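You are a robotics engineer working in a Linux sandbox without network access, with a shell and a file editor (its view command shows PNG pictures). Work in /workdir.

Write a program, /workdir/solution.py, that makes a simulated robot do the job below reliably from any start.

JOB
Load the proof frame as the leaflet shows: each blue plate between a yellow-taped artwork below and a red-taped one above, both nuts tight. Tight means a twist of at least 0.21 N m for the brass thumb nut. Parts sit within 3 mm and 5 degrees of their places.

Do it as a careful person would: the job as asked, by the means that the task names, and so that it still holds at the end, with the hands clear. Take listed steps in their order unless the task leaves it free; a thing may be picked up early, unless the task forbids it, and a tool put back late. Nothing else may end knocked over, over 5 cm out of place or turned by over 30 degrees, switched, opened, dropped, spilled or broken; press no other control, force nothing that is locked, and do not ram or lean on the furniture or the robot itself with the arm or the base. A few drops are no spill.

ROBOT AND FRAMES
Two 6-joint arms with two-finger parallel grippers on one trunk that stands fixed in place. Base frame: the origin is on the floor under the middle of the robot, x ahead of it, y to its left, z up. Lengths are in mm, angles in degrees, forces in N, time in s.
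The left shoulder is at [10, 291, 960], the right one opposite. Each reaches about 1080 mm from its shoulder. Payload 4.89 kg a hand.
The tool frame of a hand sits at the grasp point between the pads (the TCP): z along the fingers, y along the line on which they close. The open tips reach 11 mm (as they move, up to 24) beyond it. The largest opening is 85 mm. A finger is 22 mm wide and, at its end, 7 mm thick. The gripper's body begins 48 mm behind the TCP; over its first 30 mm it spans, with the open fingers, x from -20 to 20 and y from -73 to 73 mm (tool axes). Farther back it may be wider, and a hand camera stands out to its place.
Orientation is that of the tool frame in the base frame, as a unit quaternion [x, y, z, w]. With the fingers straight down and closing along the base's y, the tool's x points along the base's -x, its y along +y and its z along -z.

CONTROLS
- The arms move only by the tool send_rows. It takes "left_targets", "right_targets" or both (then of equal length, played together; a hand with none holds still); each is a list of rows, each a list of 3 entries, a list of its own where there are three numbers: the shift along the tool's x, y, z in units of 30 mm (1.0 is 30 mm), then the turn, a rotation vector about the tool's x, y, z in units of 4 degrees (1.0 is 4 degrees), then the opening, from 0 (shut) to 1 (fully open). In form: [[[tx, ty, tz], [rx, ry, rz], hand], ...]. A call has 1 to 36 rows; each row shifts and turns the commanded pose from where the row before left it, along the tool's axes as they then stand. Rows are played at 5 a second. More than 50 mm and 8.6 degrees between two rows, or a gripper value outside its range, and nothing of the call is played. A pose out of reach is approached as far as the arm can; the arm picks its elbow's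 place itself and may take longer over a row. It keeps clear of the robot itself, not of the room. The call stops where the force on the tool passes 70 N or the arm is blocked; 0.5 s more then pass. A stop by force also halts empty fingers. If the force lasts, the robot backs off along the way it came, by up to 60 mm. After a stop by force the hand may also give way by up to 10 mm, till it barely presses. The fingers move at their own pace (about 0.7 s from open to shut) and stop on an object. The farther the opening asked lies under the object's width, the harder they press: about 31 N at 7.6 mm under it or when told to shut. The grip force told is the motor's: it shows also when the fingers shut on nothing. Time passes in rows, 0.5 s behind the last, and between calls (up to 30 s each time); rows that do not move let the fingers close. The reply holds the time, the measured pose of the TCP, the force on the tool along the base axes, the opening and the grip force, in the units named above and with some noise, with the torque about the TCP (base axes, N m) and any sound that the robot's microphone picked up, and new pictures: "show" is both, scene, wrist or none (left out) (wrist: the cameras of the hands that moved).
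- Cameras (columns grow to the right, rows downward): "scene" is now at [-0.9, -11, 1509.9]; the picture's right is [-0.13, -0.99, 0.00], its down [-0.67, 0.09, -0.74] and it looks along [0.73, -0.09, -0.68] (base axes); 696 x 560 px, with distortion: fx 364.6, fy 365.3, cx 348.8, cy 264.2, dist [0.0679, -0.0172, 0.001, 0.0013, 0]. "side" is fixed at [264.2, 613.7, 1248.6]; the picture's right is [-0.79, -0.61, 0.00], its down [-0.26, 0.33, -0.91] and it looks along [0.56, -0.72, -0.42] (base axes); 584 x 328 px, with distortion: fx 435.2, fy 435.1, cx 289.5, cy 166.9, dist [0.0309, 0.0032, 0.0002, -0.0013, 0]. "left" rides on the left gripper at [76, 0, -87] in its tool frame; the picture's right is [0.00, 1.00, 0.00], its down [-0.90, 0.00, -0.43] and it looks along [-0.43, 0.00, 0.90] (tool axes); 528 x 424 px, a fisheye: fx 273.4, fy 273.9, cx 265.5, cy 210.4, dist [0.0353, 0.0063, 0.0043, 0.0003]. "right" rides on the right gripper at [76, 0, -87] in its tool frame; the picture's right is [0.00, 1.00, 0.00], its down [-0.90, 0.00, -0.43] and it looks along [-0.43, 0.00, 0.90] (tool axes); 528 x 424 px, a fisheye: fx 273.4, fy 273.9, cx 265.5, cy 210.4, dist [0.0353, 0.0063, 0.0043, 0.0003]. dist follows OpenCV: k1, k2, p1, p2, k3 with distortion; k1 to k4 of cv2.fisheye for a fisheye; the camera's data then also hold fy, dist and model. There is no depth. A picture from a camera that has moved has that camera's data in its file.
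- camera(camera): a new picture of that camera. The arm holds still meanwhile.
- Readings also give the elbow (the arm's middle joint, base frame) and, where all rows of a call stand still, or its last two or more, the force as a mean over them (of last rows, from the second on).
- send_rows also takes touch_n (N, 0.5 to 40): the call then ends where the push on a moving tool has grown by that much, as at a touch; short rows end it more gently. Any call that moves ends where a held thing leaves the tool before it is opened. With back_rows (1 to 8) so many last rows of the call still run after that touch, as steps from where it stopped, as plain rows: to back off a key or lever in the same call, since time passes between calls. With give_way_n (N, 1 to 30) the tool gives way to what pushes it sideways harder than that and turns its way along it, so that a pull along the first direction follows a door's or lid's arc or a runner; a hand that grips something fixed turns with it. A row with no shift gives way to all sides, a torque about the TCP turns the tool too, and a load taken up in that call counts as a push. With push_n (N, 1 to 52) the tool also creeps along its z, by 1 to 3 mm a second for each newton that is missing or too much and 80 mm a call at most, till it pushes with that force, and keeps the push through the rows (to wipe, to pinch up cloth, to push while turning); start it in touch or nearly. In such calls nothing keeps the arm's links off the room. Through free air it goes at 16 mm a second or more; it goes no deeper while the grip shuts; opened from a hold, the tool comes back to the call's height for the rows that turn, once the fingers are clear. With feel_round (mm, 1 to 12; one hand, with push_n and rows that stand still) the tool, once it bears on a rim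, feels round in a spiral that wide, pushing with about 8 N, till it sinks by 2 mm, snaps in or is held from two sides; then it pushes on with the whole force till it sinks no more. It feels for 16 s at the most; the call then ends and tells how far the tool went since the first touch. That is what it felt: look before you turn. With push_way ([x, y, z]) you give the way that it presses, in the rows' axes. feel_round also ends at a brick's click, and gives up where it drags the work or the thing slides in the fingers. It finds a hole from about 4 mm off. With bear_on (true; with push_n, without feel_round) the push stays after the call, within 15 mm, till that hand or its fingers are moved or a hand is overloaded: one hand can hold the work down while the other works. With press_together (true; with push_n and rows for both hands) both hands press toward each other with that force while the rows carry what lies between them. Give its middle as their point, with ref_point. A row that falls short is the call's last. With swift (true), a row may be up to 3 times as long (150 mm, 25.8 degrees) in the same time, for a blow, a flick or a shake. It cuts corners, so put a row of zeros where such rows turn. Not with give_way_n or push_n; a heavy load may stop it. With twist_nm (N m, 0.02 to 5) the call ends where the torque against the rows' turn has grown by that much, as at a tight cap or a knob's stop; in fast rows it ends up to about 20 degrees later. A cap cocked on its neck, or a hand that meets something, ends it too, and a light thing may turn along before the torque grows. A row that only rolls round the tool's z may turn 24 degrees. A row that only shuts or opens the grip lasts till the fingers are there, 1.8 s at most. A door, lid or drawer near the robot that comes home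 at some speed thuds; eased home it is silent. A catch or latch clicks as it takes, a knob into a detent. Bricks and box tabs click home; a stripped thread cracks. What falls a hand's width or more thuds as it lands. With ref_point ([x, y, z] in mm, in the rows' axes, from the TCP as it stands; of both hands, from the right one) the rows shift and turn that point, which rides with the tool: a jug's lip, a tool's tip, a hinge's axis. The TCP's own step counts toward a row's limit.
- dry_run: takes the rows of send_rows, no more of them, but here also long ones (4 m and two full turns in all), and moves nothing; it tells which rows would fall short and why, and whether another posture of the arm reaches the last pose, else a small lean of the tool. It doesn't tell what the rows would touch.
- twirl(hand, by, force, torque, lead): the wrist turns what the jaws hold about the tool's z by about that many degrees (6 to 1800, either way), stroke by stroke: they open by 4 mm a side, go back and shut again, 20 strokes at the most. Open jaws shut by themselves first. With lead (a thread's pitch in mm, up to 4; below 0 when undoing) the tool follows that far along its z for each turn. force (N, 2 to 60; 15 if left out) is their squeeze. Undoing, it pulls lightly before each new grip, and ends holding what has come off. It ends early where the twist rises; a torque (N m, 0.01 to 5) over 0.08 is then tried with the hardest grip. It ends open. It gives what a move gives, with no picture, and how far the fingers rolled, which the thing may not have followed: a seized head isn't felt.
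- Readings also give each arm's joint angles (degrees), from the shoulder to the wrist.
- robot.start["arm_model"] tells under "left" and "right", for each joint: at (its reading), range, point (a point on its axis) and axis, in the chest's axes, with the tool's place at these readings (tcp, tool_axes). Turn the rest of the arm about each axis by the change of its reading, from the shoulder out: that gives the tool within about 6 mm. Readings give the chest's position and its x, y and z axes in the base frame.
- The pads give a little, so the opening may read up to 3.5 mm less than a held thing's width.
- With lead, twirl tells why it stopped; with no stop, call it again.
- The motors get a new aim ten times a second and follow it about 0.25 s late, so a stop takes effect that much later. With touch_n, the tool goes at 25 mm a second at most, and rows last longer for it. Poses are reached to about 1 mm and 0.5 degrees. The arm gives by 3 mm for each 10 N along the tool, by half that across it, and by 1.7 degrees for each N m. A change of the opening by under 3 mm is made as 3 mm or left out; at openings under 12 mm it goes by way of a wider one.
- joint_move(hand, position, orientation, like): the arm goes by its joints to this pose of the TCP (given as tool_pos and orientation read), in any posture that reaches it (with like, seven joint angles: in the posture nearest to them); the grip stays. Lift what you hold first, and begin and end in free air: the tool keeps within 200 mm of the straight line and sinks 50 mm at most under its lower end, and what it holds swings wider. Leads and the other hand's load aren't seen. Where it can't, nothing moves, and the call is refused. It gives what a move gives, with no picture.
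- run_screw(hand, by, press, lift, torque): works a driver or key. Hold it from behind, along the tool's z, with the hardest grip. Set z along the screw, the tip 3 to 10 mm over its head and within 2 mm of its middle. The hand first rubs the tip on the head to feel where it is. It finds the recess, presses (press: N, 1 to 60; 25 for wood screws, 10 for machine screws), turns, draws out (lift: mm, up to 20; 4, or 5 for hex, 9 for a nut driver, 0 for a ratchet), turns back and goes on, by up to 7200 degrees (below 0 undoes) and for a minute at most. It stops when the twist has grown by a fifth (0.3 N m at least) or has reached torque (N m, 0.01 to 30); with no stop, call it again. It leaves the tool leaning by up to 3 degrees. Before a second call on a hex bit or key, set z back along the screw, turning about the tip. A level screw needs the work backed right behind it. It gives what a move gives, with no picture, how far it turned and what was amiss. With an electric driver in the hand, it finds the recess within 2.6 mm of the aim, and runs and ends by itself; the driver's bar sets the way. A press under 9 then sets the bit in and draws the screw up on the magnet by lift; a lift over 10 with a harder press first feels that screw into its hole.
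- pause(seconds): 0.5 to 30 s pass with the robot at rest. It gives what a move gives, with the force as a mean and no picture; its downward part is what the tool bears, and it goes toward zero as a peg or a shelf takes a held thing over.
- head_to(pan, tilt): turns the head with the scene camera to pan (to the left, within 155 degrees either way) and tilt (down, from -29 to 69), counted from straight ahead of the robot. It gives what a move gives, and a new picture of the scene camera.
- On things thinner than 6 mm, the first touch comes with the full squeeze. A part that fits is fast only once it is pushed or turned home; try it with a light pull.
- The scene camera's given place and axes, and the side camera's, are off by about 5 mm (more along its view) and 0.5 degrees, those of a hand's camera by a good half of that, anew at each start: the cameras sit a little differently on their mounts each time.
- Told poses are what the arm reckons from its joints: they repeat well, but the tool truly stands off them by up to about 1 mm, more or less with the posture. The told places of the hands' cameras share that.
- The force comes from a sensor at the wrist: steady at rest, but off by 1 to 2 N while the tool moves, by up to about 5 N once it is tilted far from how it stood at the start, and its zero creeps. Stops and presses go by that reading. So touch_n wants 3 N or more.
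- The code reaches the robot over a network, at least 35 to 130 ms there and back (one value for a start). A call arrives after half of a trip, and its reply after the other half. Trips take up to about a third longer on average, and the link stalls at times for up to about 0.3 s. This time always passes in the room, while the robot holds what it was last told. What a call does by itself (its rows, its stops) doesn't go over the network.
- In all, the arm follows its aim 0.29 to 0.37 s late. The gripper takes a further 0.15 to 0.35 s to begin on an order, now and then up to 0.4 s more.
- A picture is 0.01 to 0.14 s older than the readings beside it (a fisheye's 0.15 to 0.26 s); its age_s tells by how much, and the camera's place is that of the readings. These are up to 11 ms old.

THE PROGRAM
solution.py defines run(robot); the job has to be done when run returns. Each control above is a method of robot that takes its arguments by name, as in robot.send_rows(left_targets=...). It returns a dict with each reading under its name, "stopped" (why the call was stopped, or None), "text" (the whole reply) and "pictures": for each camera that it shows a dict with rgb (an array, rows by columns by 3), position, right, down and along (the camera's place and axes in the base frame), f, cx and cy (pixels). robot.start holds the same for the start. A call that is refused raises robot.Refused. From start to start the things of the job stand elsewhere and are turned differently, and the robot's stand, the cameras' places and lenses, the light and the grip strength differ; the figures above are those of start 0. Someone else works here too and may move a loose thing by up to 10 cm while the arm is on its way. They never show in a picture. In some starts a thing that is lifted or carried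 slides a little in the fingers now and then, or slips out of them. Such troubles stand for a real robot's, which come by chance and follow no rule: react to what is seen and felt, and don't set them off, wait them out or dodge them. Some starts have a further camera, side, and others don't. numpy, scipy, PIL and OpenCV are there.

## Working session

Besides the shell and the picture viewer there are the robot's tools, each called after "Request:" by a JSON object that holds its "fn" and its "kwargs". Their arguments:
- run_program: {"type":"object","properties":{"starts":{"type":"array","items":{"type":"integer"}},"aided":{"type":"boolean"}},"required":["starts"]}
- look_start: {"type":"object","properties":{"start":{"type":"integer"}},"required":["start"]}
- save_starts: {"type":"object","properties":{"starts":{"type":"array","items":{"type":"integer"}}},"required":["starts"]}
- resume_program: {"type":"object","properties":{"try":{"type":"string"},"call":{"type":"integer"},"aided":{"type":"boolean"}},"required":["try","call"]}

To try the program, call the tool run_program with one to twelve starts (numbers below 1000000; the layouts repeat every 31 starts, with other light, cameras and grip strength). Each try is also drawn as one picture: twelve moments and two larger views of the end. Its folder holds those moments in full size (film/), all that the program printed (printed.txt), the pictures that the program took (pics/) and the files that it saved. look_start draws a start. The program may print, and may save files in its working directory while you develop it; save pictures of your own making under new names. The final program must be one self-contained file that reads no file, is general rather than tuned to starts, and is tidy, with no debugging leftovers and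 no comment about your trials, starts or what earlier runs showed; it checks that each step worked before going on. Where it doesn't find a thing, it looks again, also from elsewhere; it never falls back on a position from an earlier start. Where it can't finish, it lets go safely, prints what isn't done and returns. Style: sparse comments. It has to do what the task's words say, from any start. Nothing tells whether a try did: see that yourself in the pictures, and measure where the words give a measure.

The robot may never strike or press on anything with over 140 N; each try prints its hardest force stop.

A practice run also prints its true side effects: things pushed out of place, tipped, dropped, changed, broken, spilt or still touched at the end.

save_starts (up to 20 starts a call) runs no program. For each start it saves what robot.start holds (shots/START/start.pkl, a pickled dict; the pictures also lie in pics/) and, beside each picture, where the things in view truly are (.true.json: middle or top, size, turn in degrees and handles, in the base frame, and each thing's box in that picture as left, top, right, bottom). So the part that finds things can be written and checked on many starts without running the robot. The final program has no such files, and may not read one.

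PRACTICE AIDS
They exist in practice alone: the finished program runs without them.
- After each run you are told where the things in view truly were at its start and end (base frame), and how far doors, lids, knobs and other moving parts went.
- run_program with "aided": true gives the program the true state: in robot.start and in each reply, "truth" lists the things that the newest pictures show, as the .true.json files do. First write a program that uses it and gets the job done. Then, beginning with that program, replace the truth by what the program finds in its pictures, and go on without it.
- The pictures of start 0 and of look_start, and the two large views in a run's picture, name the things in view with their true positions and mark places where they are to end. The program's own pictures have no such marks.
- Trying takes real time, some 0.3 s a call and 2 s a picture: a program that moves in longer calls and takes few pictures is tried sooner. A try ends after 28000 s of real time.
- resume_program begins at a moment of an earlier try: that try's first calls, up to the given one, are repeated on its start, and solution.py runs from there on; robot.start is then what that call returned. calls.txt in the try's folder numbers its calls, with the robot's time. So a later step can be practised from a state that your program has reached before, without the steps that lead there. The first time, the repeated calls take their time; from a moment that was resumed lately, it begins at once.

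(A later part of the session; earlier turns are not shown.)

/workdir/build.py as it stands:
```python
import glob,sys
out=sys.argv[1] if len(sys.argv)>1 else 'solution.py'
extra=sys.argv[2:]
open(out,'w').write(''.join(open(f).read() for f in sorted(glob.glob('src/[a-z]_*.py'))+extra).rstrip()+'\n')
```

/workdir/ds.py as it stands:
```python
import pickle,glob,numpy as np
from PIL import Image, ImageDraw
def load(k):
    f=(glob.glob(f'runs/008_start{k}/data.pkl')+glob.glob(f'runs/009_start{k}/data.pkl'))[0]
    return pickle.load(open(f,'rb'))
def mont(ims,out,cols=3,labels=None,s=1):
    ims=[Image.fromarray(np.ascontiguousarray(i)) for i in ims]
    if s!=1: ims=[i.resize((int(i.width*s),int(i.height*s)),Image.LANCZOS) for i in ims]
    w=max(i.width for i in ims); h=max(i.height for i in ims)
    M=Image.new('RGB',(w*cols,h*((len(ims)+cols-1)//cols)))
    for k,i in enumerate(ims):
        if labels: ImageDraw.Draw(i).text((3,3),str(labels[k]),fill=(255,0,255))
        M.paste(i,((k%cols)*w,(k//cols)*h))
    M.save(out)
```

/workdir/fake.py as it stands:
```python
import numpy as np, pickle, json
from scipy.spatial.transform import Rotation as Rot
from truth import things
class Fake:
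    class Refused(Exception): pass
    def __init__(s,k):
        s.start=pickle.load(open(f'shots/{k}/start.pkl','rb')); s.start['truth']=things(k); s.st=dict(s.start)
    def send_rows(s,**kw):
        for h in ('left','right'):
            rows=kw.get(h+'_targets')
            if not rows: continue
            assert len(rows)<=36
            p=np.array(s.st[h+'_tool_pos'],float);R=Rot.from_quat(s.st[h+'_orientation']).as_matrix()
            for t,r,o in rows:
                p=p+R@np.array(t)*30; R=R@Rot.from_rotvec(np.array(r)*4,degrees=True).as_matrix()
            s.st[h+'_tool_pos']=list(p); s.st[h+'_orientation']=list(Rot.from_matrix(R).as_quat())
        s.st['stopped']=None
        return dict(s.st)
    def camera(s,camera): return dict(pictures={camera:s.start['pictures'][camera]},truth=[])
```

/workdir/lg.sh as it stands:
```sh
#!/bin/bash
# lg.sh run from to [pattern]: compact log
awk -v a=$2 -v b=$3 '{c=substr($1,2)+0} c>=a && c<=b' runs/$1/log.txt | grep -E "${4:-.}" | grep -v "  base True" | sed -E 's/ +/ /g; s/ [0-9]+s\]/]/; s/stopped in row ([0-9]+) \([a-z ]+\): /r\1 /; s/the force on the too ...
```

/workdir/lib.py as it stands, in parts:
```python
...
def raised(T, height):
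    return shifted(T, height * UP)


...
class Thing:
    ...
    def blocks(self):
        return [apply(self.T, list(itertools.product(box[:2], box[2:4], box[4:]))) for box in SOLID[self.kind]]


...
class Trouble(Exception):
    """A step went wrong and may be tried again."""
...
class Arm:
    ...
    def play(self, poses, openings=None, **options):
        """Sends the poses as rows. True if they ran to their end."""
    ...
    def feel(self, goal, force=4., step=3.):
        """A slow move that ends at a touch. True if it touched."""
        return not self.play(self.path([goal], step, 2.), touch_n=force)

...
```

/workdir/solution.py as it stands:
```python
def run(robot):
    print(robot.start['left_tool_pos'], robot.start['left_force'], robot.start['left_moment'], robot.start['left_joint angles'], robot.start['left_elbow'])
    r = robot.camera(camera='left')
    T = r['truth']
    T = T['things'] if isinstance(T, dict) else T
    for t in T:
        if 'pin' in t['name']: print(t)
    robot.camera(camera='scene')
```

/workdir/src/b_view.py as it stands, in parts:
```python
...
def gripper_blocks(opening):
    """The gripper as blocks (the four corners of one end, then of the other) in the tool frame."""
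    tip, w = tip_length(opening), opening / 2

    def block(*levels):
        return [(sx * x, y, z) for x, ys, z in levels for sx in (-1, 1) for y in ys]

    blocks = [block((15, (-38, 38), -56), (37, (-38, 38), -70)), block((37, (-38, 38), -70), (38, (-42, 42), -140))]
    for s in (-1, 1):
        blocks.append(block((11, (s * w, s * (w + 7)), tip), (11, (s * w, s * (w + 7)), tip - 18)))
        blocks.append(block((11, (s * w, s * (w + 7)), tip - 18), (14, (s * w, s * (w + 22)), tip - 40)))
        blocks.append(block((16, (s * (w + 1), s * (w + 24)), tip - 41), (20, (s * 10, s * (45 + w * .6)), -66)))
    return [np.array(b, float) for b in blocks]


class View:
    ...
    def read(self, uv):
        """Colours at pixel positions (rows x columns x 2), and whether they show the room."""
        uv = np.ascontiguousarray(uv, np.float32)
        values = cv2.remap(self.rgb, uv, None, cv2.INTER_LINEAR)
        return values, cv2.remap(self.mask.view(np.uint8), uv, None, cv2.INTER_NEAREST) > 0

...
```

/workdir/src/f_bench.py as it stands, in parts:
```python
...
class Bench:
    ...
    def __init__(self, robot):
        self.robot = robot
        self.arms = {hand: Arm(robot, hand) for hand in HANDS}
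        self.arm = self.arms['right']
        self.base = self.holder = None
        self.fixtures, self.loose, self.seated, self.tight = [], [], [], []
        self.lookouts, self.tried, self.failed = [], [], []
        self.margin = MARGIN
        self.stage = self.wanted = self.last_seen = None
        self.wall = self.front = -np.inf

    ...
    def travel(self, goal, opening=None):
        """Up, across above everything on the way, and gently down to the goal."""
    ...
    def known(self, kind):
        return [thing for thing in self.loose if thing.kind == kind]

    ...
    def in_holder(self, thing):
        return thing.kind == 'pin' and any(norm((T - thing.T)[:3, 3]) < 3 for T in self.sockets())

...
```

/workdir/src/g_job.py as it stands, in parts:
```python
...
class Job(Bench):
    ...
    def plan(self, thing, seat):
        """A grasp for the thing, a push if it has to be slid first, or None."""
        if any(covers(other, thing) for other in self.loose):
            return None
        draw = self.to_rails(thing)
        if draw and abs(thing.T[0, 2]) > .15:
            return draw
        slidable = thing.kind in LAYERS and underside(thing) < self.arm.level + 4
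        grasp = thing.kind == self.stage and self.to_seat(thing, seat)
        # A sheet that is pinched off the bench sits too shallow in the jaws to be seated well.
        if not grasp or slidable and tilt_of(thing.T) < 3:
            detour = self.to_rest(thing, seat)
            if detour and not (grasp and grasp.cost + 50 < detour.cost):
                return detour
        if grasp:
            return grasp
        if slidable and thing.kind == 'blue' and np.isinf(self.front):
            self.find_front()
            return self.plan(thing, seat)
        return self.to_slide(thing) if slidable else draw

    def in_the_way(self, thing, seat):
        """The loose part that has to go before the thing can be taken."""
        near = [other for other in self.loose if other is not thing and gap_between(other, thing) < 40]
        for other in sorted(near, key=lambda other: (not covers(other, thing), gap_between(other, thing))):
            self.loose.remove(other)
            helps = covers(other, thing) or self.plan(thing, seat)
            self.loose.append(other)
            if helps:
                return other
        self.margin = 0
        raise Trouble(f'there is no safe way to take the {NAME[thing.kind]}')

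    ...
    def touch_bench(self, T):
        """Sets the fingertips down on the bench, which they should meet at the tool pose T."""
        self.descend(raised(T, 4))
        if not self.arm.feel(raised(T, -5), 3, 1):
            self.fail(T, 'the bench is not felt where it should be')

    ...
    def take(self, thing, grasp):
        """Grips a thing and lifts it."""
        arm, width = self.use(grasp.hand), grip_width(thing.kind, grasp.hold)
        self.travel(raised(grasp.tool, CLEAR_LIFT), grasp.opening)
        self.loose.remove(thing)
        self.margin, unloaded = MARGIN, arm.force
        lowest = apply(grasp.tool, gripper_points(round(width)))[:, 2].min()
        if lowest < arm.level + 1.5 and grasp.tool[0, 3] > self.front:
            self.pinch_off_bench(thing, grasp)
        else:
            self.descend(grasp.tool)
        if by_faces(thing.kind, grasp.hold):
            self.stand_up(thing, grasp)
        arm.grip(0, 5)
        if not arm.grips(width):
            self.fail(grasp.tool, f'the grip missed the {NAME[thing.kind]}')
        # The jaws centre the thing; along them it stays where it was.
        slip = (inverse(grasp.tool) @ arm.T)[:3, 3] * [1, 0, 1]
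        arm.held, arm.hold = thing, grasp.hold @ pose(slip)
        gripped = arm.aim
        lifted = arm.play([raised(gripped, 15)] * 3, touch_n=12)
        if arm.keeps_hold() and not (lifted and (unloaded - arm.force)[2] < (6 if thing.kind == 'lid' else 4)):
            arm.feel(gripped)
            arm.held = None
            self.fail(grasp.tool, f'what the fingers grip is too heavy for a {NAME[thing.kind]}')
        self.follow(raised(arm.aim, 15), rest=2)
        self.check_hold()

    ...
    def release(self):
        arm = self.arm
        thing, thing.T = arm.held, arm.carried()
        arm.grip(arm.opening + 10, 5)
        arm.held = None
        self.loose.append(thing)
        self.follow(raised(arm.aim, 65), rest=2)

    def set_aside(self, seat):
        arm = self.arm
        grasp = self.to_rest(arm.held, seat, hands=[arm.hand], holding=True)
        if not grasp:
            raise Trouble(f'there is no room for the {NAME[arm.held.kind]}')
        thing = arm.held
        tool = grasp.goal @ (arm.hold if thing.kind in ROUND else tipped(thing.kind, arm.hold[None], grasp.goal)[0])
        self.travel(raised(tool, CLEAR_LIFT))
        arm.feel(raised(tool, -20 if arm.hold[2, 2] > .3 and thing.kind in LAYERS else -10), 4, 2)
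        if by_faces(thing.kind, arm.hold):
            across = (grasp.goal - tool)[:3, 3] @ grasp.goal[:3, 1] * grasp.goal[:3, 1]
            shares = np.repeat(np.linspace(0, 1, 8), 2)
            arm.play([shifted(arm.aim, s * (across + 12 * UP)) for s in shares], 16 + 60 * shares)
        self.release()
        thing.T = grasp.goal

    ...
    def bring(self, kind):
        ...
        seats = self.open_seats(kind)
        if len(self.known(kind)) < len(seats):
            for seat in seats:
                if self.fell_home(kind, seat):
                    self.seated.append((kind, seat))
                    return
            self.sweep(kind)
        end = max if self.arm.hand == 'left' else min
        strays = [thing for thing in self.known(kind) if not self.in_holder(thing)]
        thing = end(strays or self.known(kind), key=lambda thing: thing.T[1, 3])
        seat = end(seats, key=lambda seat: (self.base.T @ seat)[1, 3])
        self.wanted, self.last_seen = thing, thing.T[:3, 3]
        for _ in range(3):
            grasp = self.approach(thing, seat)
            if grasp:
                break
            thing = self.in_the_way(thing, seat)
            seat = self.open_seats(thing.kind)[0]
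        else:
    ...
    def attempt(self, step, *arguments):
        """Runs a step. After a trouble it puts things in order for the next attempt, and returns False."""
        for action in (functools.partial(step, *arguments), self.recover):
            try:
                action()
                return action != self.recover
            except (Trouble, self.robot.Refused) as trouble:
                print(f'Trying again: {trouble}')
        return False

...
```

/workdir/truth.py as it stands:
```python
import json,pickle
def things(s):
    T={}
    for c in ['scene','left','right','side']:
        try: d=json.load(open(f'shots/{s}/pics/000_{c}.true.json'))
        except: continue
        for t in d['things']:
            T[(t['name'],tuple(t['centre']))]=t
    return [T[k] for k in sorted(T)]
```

View /workdir/tmp/m.png

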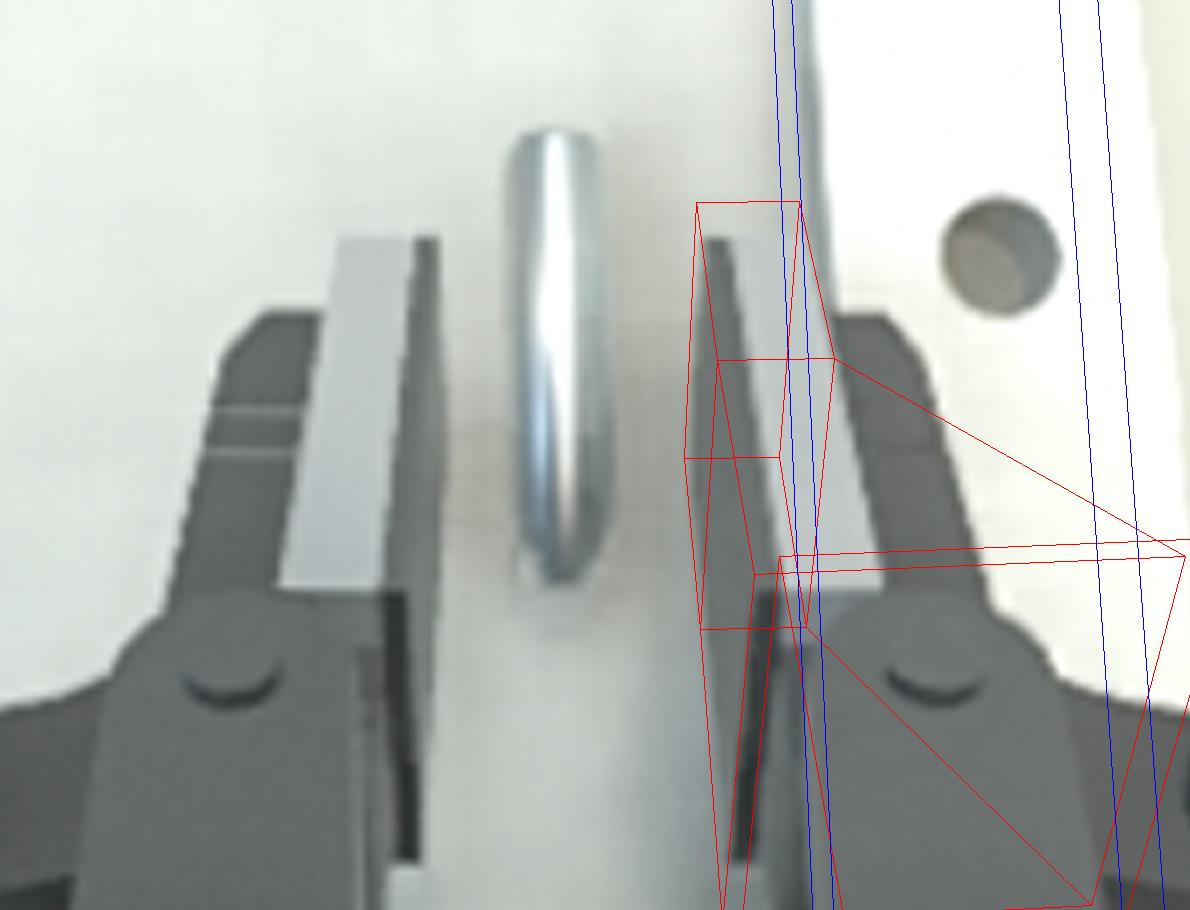

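```bash
cd /workdir && mkdir -p /tmp/before && cp -r src build.py dv.py t_plan.py ds.py truth.py fake.py /tmp/before/ && ln -sfn /workdir/shots /tmp/before/shots && ln -sfn /workdir/runs /tmp/before/runs && ln -sfn /workdir/start0 /tmp/before/start0 && python - <<'E'
s=open('src/b_view.py').read()
old='''        blocks.append(block((11, (s * w, s * (w + 7)), tip - 18), (14,'''
new='''        blocks.append(block((6, (s * w, s * (w + 12)), tip - 5), (6, (s * w, s * (w + 15)), tip - 30)))
'''+old
assert old in s
open('src/b_view.py','w').write(s.replace(old,new))
E
(cd /tmp/before && timeout 560 python t_plan.py $(seq 0 30) > /workdir/tmp/tp_before.txt 2>&1 &); timeout 560 python t_plan.py $(seq 0 30) > tmp/tp_after.txt 2>&1; sleep 3; wc -l tmp/tp_*.txt; diff <(sed -E 's/ [0-9]+$//' tmp/tp_before.txt | awk '{n=$1; gsub(/ \| /,"\n"n" "); print}') <(sed -E 's/ [0-9]+$//' tmp/tp_after.txt| awk '{n=$1; gsub(/ \| /,"\n"n" "); print}') | grep '^[<>]' | cut -c1-250
```

```text
0 tmp/tp_after.txt
0 tmp/tp_before.txt
0 total
```

```bash
cd /workdir && export OMP_NUM_THREADS=1 OPENBLAS_NUM_THREADS=1; ps aux --sort=-%cpu | head -4 | cut -c1-150; (cd /tmp/before && timeout 900 python -u t_plan.py $(seq 0 30) > /workdir/tmp/tp_before.txt 2>&1 &); (timeout 900 python -u t_plan.py $(seq 0 30) > tmp/tp_after.txt 2>&1 &); sleep 150; cat > tmp/tpd.sh <<'E'
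wc -l tmp/tp_*.txt | head -2; n=$(wc -l < tmp/tp_after.txt); m=$(wc -l < tmp/tp_before.txt); n=$((n<m?n:m))
diff <(head -$n tmp/tp_before.txt | sed -E 's/ [0-9]+$//' | awk '{n=$1; gsub(/ \| /,"\n"n" "); print}') <(head -$n tmp/tp_after.txt | sed -E 's/ [0-9]+$//' | awk '{n=$1; gsub(/ \| /,"\n"n" "); print}') | grep '^[<>]' | cut -c1-250
E
bash tmp/tpd.sh; awk '{print $1,$NF}' tmp/tp_after.txt
```

```text
USER       PID %CPU %MEM    VSZ   RSS TTY      STAT START   TIME COMMAND
root      6328  0.6  0.0      0     0 ?        I    04:23   0:39 [kdamond.0]
root         1  0.3  0.3  66304 13980 ?        S<Ll Jan02   2:01 /process_api --firecracker-init --addr 0.0.0.0:2024 --max-ws-buffer-size 32768 --bloc
  4 tmp/tp_after.txt
  4 tmp/tp_before.txt
0 32
1 25
2 30
3 31
```

```bash
cd /workdir && cat inject.py; W=200 ./lg.sh 079_start276 0 999 'PUSH|PLAN|plan yellow|TROUBLE|took y|SET|== bring y|touch_n.: 3|refit yellow' | sed -n 1,200p | grep -A70 -m1 'bring yellow' | cut -c1-200 | head -70
```

```text
# test harness: lets held things fall
_rng = None; _TAKES = collections.Counter(); _ARMED = [None]
_take0 = Job.take
def _take(self, thing, seat):
    global _rng
    if _rng is None: _rng = np.random.default_rng(int(self.base.T[0, 3] * 10 + self.base.T[1, 3]) + _SEED)
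    key = thing.kind, len(self.open_seats(thing.kind)); _ARMED[0] = None
    drop = _TAKES[key] == 0 and _rng.random() < _CHANCE.get(thing.kind, 0)
    _TAKES[key] += 1
    _take0(self, thing, seat)
    if drop: _ARMED[0] = 'lift' if _rng.random() < .15 else 'carry'
Job.take = _take
_move0 = Arm.move
def _move(self, *goals, step=40., rest=0, **options):
    if _ARMED[0] and self.held:
        way = self.path(goals, step); far = apart(way[-1], self.aim) > 40
        if far or _ARMED[0] == 'lift':
            k = int(_rng.uniform(0, len(way) - .5)) if _ARMED[0] == 'carry' else 0
            _ARMED[0] = None; way = (way + [way[-1]] * 4)[:k + 4]; asked = self.asked
            self.play(way, [asked] * k + [min(85, self.opening + 20)] * 4); self.grip(0, 5)
            log('INJECTED DROP', self.held.kind, self.T[:3, 3])
            raise Trouble('dropped')
    return _move0(self, *goals, step=step, rest=rest, **options)
Arm.move = _move
if _KINDS:
    for _k in list(SEATS):
        if _k not in _KINDS: SEATS[_k] = []
    Job.slack_nuts = lambda s: []
[127 p38] == bring yellow
[127 p38] PUSH-DRAG yellow [1016.7 -507.2 740.6] y-93.7 t0.7 -> right [1022.7 -509.7 769.8] y-56 l[-12.4 18.2] goal [ 981.7 -507.2 740.6] y-78 t0.0
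[129 p39] refit yellow [1016.3 -506.3 741.1] y-93.6 t0.2 d [-0.9 -0.5 0.5] [-0.3 0.3 0.1] 1.0
[129 p39] PUSH-DRAG yellow [1016.3 -506.3 741.1] y-93.6 t0.2 -> right [1022.3 -508.8 770.3] y-56 l[-12.4 18.2] goal [ 981.3 -506.3 740.6] y-77.8 t0.0
[133 p39] {'touch_n': 3} [1021.5, -509, 769.4] F [-0.4, 0.7, 0.9] op 33.4 r10 touch
[138 p40] refit yellow [ 984.1 -506.4 741 ] y-80.1 t0.4 d [0.7 2.7 0.4] [ 0.2 -0.3 -2.3] 1.0
[138 p40] plan yellow [ 984.1 -506.4 741 ] y-80.1 t0.4 -> right c68 [ 973.9 -447.9 761.2] y100 l[-0.7 3.9] o70 hold[-59.2 0.1 20.5] goal [ 910.8 -536.1 754.6] y-90.1 t0 end [ 910.9 -476.8 775.1] y90 l
[142 p40] {'touch_n': 3} [974.3, -448.2, 757.6] F [-0.4, 0.5, 1.5] op 70.3 r8 touch
[147 p41] refit yellow [ 983.2 -506.1 770.8] y-80.3 t0.8 d [-0.3 -0.6 -0.2] [ 0.5 0.8 -0.1] 1.0
[147 p41] refit yellow [ 983.2 -506.1 770.8] y-80.3 t0.8 d [-0.3 -0.6 -0.2] [ 0.5 0.8 -0.1] 1.0
[147 p41] took yellow op 55.9 hold [-58.5 0.8 20.5]
[151 p42] refit yellow [ 803.2 -324.1 804.6] y-92.4 t0.2 d [0 0 -0.1] [0 0.1 -0.1] 0.95
[151 p42] refit yellow [ 803.2 -324.1 804.6] y-92.4 t0.2 d [0 0 -0.1] [ 0 0.1 -0.1] 0.94
[156 p42] TROUBLE the yellow-taped artwork slipped out
[162 p44] == bring yellow
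[162 p44] plan yellow [ 793.3 -326.7 769.7] y-84.6 t0.8 -> right c83 [ 799 -386.3 789.4] y-85 l[ 1.5 -15.9] o70 hold[60.1 0 19 ] goal [ 802.8 -324.7 769.6] y-92.2 t0 end [ 800.5 -384.8 788.6] y-92 l[ 
[164 p45] refit yellow [ 793.5 -326.8 770.1] y-84.4 t0.5 d [0.1 0.2 0.4] [0.5 0.5 0.2] 1.0
[164 p45] plan yellow [ 793.5 -326.8 770.1] y-84.4 t0.5 -> right c79 [ 799.2 -384.5 784 ] y84 l[0 0] o76 hold[58.1 0.1 13.6] goal [ 802.8 -324.7 769.6] y-92.2 t0 end [ 800.7 -382.7 783.3] y88 l[ 0.4 -
[168 p45] TROUBLE the grip missed the yellow-taped artwork
[174 p47] == bring yellow
[174 p47] plan yellow [ 793.7 -326.6 770 ] y-84.3 t0.6 -> right c79 [ 799.5 -384.3 784.2] y-96 l[0 0] o76 hold[58.1 0.1 13.6] goal [ 802.9 -324.7 769.6] y-92.1 t0 end [ 800.8 -382.8 783.3] y-92 l[ 0.3
[176 p48] refit yellow [ 794 -326.5 769.9] y-84.3 t0.2 d [-0.1 0.3 -0.1] [-0.3 0.3 0 ] 0.99
[176 p48] plan yellow [ 794 -326.5 769.9] y-84.3 t0.2 -> right c79 [ 799.8 -384.2 784 ] y-96 l[0 0] o76 hold[58 0 13.8] goal [ 802.9 -324.7 769.6] y-92.1 t0 end [ 800.8 -382.7 783.4] y-92 l[ 0 -0.2]
[183 p49] refit yellow [ 803.3 -322.8 798.7] y-96.3 t8.3 d [-2.6 -3.7 -0.9] [-8.1 -2.2 0 ] 0.46
[183 p49] refit yellow [ 799.2 -323.5 798 ] y-88.5 t1.4 d [-1.4 -7.6 -1.5] [-0.1 -1.2 8 ] 0.92
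[183 p49] took yellow op 58.9 hold [60.8 -0.8 14.8]
[183 p49] SET ASIDE
[183 p49] TROUBLE there is no room for the yellow-taped artwork
[183 p49] SET ASIDE
[183 p49] TROUBLE there is no room for the yellow-taped artwork
[183 p49] == bring yellow
[186 p50] refit yellow [ 802.9 -324.7 769.6] y-92.1 t0 d [0 0 0] [0 0 0] 0.0
[188 p51] refit yellow [ 802.9 -324.7 769.6] y-92.1 t0 d [0 0 0] [0 0 0] 0.0
[190 p52] refit yellow [ 802.9 -324.7 769.6] y-92.1 t0 d [0 0 0] [0 0 0] 0.0
[192 p53] PUSH-DRAG yellow [ 728.1 -338.6 747.2] y88.2 t14 -> right [ 729.7 -338.6 776.3] y0 l[-22 0] goal [ 710.6 -368.9 740.6] y88.2 t0.0
[194 p54] refit yellow [ 728 -337.6 747.3] y86.7 t17.2 d [1 0.2 0.1] [-2.9 3 -0.7] 0.44
[198 p56] refit yellow [ 728.2 -338.9 747.7] y88.4 t14.2 d [-0.3 -0.2 0.4] [-0.1 -0.4 0.1] 0.98
[198 p56] PUSH-DRAG yellow [ 728.2 -338.9 747.7] y88.4 t14.2 -> right [ 729.7 -338.9 776.8] y-0 l[-22 0] goal [ 710.7 -369.2 740.6] y88.4 t0.0
[202 p56] {'touch_n': 3} [729.5, -339.1, 776.7] F [-1.2, 1.1, 1.2] op 0 r6 touch
[207 p57] refit yellow [ 710.9 -361.3 743 ] y88.7 t0.6 d [ 7.9 0 2.3] [-0.1 -0.6 0.3] 0.1
[211 p59] refit yellow [ 710.9 -361.3 743 ] y88.7 t0.6 d [ 7.9 0 2.3] [-0.1 -0.6 0.3] 0.0
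[211 p59] TROUBLE the yellow-taped artwork is not where it was
[216 p61] == bring yellow
[216 p61] PUSH-DRAG yellow [ 722.1 -348.6 740.9] y87.8 t0.1 -> right [ 726.5 -347.1 770.1] y5 l[-21.9 -1.8] goal [ 694.6 -396.3 740.6] y63 t0.0
[218 p62] refit yellow [ 721.6 -348.3 740.5] y87.9 t0.2 d [ 0.3 0.5 -0.4] [-0.2 -0.2 0.1] 1.0
[218 p62] PUSH-DRAG yellow [ 721.6 -348.3 740.5] y87.9 t0.2 -> right [ 723.9 -348.3 769.8] y-0 l[-22 0] goal [ 721.6 -383.3 740.6] y87.9 t0.0
[222 p62] {'touch_n': 3} [724.2, -348.3, 770] F [-0.8, 0.8, -0.1] op 0 r7 touch
[227 p63] refit yellow [ 722.2 -382.6 740.5] y87.9 t0.2 d [ 0.8 -0.5 -0.1] [-0.2 -0.1 -0.1] 1.0
[227 p63] plan yellow [ 722.2 -382.6 740.5] y87.9 t0.2 -> right c70 [ 719.9 -444.9 761.9] y88 l[0.3 9 ] o70 hold[-62.4 -0.1 21.5] goal [ 802.8 -324.7 769.6] y-92.2 t0 end [ 805.2 -262.4 791.2] y-92 l[
[231 p63] {'touch_n': 3} [719.9, -446, 758.2] F [-0.8, 0.8, 0.5] op 70.3 r9 touch
[236 p64] refit yellow [ 721.9 -381.7 771.5] y88.3 t0.3 d [-0.2 0.7 0.8] [0 0.2 0.4] 1.0
[236 p64] refit yellow [ 721.9 -381.7 771.5] y88.3 t0.3 d [-0.2 0.7 0.8] [0 0.2 0.4] 1.0
[236 p64] took yellow op 55.9 hold [-63.1 -0.3 20.4]
[240 p65] refit yellow [ 802.2 -325 804.1] y-92.2 t0 d [ 0.3 0 -0.4] [0.2 0.1 0 ] 0.87
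[240 p65] refit yellow [ 802.2 -325 804.1] y-92.2 t0 d [ 0.3 0 -0.4] [0.2 0.1 0 ] 0.87
[245 p66] refit yellow [ 803 -324.5 769.7] y-92.3 t0.3 d [-0.4 0.3 0.1] [ 0.1 -0.3 -0.1] 1.0
[245 p66] == bring yellow
[245 p66] plan yellow [709.4 156.9 754 ] y-90.4 t0.7 -> right c26 [709.3 149.9 767.5] y90 l[0 0] o70 hold[ 7 0.1 13.5] goal [ 810.2 -135 769.6] y-92.2 t0 end [ 810.1 -142 783.1] y88 l[0.7 0 ]
[248 p67] refit yellow [709.3 157.3 755 ] y-90.5 t0.7 d [-0.4 -0.1 1 ] [ 0.1 0.2 -0.1] 1.0
[248 p67] plan yellow [709.3 157.3 755 ] y-90.5 t0.7 -> right c30 [709.2 142.3 768.4] y90 l[0 0] o70 hold[14.9 0.1 13.4] goal [ 810.2 -135 769.6] y-92.2 t0 end [ 809.8 -150 783.1] y88 l[0.7 0.2]
[256 p68] refit yellow [709.1 157.1 785.4] y-90.3 t0.5 d [-0.1 -0.4 0.5] [-0.3 -0.2 0 ] 0.96
[256 p68] refit yellow [709.1 157.1 785.4] y-90.3 t0.5 d [-0.1 -0.4 0.5] [-0.3 -0.2 0 ] 0.96
[256 p68] took yellow op 55.9 hold [15.3 0.5 12.8]
[260 p69] refit yellow [ 809.6 -134.9 804.8] y-92.3 t0.1 d [0 0 0] [ 0.1 0.1 0 ] 0.98
[260 p69] refit yellow [ 809.6 -134.9 804.8] y-92.3 t0.1 d [0 0 0] [ 0.1 0.1 0 ] 0.98
[265 p70] refit yellow [ 809.3 -134.5 769.7] y-92.6 t0.6 d [-0.2 -0.6 0.1] [ 0.4 0.5 -0.3] 1.0
```

```bash
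cd /workdir && W=220 ./lg.sh 079_start276 151 157; W=220 ./lg.sh 079_start276 240 245; for s in 263 268; do grep -B9 -A1 "TROUBLE the bench" runs/079_start$s/log.txt | grep -v -E "refit|base True" | sed -E 's/ +/ /g' | cut -c1-230; done; grep -h -E "insert (True|False)|took (yellow|red)" runs/07[69]_*/log.txt | grep -A1 -E "took.*(19|2[0-9])\.?[0-9]? ?\]" | grep -v '^--' | sed -E 's/ +/ /g' | cut -d']' -f2- | paste - - | cut -c1-150; bash tmp/tpd.sh
```

```text
[151 p42] refit yellow [ 803.2 -324.1 804.6] y-92.4 t0.2 d [0 0 -0.1] [0 0.1 -0.1] 0.95
[151 p42] refit yellow [ 803.2 -324.1 804.6] y-92.4 t0.2 d [0 0 -0.1] [ 0 0.1 -0.1] 0.94
[153 p42] {'touch_n': 4.5} [805.6, -265.4, 811.6] F [0.3, 0.8, 0.4] op 39.1 r5 the held thing left the tool
[156 p42] TROUBLE the yellow-taped artwork slipped out
[156 p42] RECOVER
[240 p65] refit yellow [ 802.2 -325 804.1] y-92.2 t0 d [ 0.3 0 -0.4] [0.2 0.1 0 ] 0.87
[240 p65] refit yellow [ 802.2 -325 804.1] y-92.2 t0 d [ 0.3 0 -0.4] [0.2 0.1 0 ] 0.87
[242 p65] {'touch_n': 4.5} [805.4, -261, 790.9] F [-0.1, 1.1, 0.2] op 55.9 r16 touch
[242 p65] insert True err [-0.4 0.4 0.5] [0.1 0.1 0 ]
[245 p66] refit yellow [ 803 -324.5 769.7] y-92.3 t0.3 d [-0.4 0.3 0.1] [ 0.1 -0.3 -0.1] 1.0
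[245 p66] lies_right yellow True [-0.4 0.3 0.1]
[245 p66] == bring yellow
[245 p66] plan yellow [709.4 156.9 754 ] y-90.4 t0.7 -> right c26 [709.3 149.9 767.5] y90 l[0 0] o70 hold[ 7 0.1 13.5] goal [ 810.2 -135 769.6] y-92.2 t0 end [ 810.1 -142 783.1] y88 l[0.7 0 ]
[236 p58 545s] send_rows {'touch_n': 4.5} [821.0, -374.1, 793.2] F [-0.8, 0.0, 1.0] op 56.2 stopped in row 15 (right hand): the force on the tool changed by as much as was asked; the commanded pose now 
[236 p58 545s] insert True err [ 0.3 -0. 4.4] [-0.1 -0.1 0.3]
[239 p59 549s] lies_right red True [-0.1 0. 0.4]
[239 p59 549s] == bring red
[239 p59 549s] PUSH-DRAG red [1001.1 101.8 738.1] y-93.1 t0.3 -> left [1003.2 101. 767.8] y-20 l[-20.6 7.6] goal [1001.1 146.8 738.6] y-72.8 t0.0
[242 p60 570s] PUSH-DRAG red [1000.8 101.8 738.4] y-93.3 t0.0 -> left [1003. 101. 768.2] y-20 l[-20.6 7.6] goal [1000.8 146.8 739. ] y-73.1 t0.0
[246 p60 592s] TROUBLE the bench is not felt where it should be
[246 p60 592s] RECOVER
[216 p56 469s] send_rows {'touch_n': 4.5} [832.6, -29.0, 791.6] F [-0.3, -0.4, 1.5] op 56.0 stopped in row 15 (left hand): the force on the tool changed by as much as was asked; the commanded pose now l 
[216 p56 469s] insert True err [-1.4 -0.7 7.3] [ 0.2 -0.3 0.2]
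[219 p57 472s] lies_right blue True [ 0.2 -0.1 -0. ]
[219 p57 472s] == bring red
[219 p57 472s] PUSH-DRAG red [1010.7 188.3 738.5] y-95.7 t0.1 -> left [1012.9 187.6 768.2] y-16 l[-21.2 6. ] goal [980.4 205.8 739. ] y-79.9 t0.0
[221 p58 488s] PUSH-DRAG red [1011.5 188.8 738.9] y-95.7 t0.0 -> left [1013.7 188.2 768.2] y-16 l[-21.2 6. ] goal [981.2 206.3 739. ] y-79.9 t0.0
[225 p58 509s] TROUBLE the bench is not felt where it should be
[225 p58 509s] RECOVER
 took red op 56.1 hold [ 1.5 0.1 22.3]	 took red op 56.1 hold [-0.4 0.2 13.5]
 took yellow op 55.9 hold [-56.1 0.2 22.3]	 insert True err [-0.6 -0.3 -0.2] [0.1 0. 0. ]
 took red op 55.9 hold [-55.9 0.5 22.4]	 insert True err [ 1.3 -1.7 0.2] [-0.1 -0.1 -0.2]
 took yellow op 56.0 hold [ 4.3 -0.1 22.4]	 insert True err [-0.4 0.8 0.1] [0.3 0.1 0. ]
 took red op 56.0 hold [-0.5 0.1 23.3]	 insert True err [ 1.3 -0.4 0.5] [ 0. -0.3 0.1]
 took red op 56.1 hold [-11.6 0.3 22.6]	 insert True err [-0.1 0.5 0.7] [0.2 0. 0. ]
 took red op 56.2 hold [19. 0.4 21. ]	 took red op 56.2 hold [-2. 0. 15.]
 took red op 56.1 hold [-15.9 -0.1 21.8]	 insert True err [-0.6 1.2 -0.2] [ 0.1 -0.4 -0.1]
 took red op 55.9 hold [-54.4 0. 21.4]	 insert True err [0.3 0.8 0.3] [-0. -0.1 0.1]
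 took red op 55.9 hold [14.5 0.2 22.2]	 took red op 55.9 hold [-0.3 0.2 13.7]
 took red op 55.9 hold [-3.6 0.1 22.8]	 insert True err [ 0.7 -0. 0.7] [-0.3 -0.2 -0.2]
 took yellow op 56.0 hold [-55.4 0.3 24.1]	 insert True err [0.3 0.3 0.2] [-0. 0.1 0. ]
 took red op 56.0 hold [ 0.1 0.1 22.2]	 took red op 56.0 hold [-10.8 0.3 16.5]
 took yellow op 56.2 hold [-0.4 0.3 23.3]	 insert True err [-0.4 -0.2 0.8] [0. 0.2 0.4]
 took red op 56.2 hold [-5.4 1. 21.9]	 took red op 56.2 hold [12.1 0.1 16.2]
 took yellow op 56.0 hold [24.5 0.5 21.2]	 insert True err [0.1 1. 0.6] [ 0.1 -0.1 0.1]
 took red op 56.0 hold [-11.7 0.4 22.9]	 insert True err [1.4 0.1 0.5] [ 0.2 -0. 0.1]
 took red op 56.0 hold [21.2 -0. 22. ]	 took red op 56.0 hold [-1.8 0.3 15. ]
 took red op 56.0 hold [-53. -0.1 21.9]	 insert True err [ 0.2 -0.3 -0.3] [ 0. -0.2 0.1]
 took red op 55.9 hold [-4.1 0.6 22.6]	 insert True err [ 1. -0.4 0.8] [ 0.2 -0.3 0. ]
 took yellow op 55.9 hold [-58.5 0.8 20.5]	 took yellow op 58.9 hold [60.8 -0.8 14.8]
 took yellow op 55.9 hold [-63.1 -0.3 20.4]	 insert True err [-0.4 0.4 0.5] [0.1 0.1 0. ]
 took yellow op 56.0 hold [-0.4 0.3 22.4]	 insert True err [-0.3 -0.4 0.5] [ 0.1 -0.2 0.3]
   5 tmp/tp_after.txt
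   5 tmp/tp_before.txt
```

```bash
cd /workdir && python - <<'E'
def sub(f,old,new):
    s=open(f).read(); assert s.count(old)==1,(old,s.count(old)); open(f,'w').write(s.replace(old,new))
G='src/g_job.py'
sub(G,"        # A sheet that is pinched off the bench sits too shallow in the jaws to be seated well.\n","        # A sheet that lies on the bench is hard to pinch, so an easier grasp is worth a detour.\n")
sub(G,"self.arm.feel(raised(T, -5), 3, 1)","self.arm.feel(raised(T, -8), 3, 1)")
sub(G,'''        gripped = arm.aim
        lifted = arm.play([raised(gripped, 15)] * 3, touch_n=12)
''','''        self.taken_at = arm.aim
        lifted = arm.play([raised(arm.aim, 15)] * 3, touch_n=12)
''')
sub(G,"            arm.feel(gripped)\n","            arm.feel(self.taken_at)\n")
sub(G,'''    def set_aside(self, seat):
''','''    def put_back(self):
        self.failed.append(self.taken_at)
        self.travel(raised(self.taken_at, CLEAR_LIFT))
        self.arm.feel(self.taken_at, 4, 2)
        self.release()

    def set_aside(self, seat):
''')
sub(G,'''            raise Trouble(f'there is no room for the {NAME[arm.held.kind]}')
''','''            self.put_back()
            return
''')
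sub(G,"        for action in (functools.partial(step, *arguments), self.recover):","        for action in [functools.partial(step, *arguments)] * (not self.arm.held) + [self.recover]:")
sub(G,'''        self.margin = 0
''','''        self.stuck, self.margin = self.margin == 0, 0
''')
sub(G,'''        strays = [thing for thing in self.known(kind) if not self.in_holder(thing)]
        thing = end(strays or self.known(kind), key=lambda thing: thing.T[1, 3])
''','''        # A fallen pin comes before those in the holder, unless there is no way to get at it yet.
        first = [thing for thing in self.known(kind) if self.in_holder(thing) == self.stuck]
        thing = end(first or self.known(kind), key=lambda thing: thing.T[1, 3])
''')
F='src/f_bench.py'
sub(F,'''        self.margin = MARGIN
        self.stage = self.wanted = self.last_seen = None
''','''        self.margin, self.stuck = MARGIN, False
        self.stage = self.wanted = self.last_seen = self.taken_at = None
''')
E
ls tmp/*inj* tmp/*cfg* 2>/dev/null; grep -l "_CHANCE" tmp/*.py; sleep 400; bash tmp/tpd.sh
```

```text
tmp/cfg.py
tmp/cfg.py
  17 tmp/tp_after.txt
  17 tmp/tp_before.txt
< 6 yellow R R
> 6 yellow R59[y90 l-0,16 x-4 o63] R
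< 7 blue R L
> 7 blue R51[y88 l1,20 x-7 o70] L
< 9 yellow L R
< 9 blue R L
> 9 yellow L R54[y93 l-1,20 x-5 o63]
> 9 blue R51[y89 l0,20 x-7 o70] L
< 14 yellow R51[y91 l-0,20 x-12 o63] R
> 14 yellow R66[y91 l-0,20 x-12 o63] R
```

```bash
cd /workdir && pkill -f t_plan.py; cat tmp/cfg.py; printf "\n_SEED = 77; _CHANCE = {'pin': .6}; _KINDS = ('meter', 'pin')\n" > tmp/cfg.py; python build.py solution.py dbg.py tmp/cfg.py inject.py && python -c "import ast;ast.parse(open('solution.py').read())" && python -m pyflakes solution.py 2>/dev/null | head; cp -r src old/src_v13; export OMP_NUM_THREADS=1; (timeout 1500 python -u t_plan.py $(seq 17 30) > tmp/tp_after2.txt 2>&1 &)
```

```text
_SEED = 2; _CHANCE = {'yellow': .8, 'blue': .8, 'red': .8, 'lid': 1}; _KINDS = ('meter', 'pin', 'yellow', 'blue', 'red', 'lid')
```

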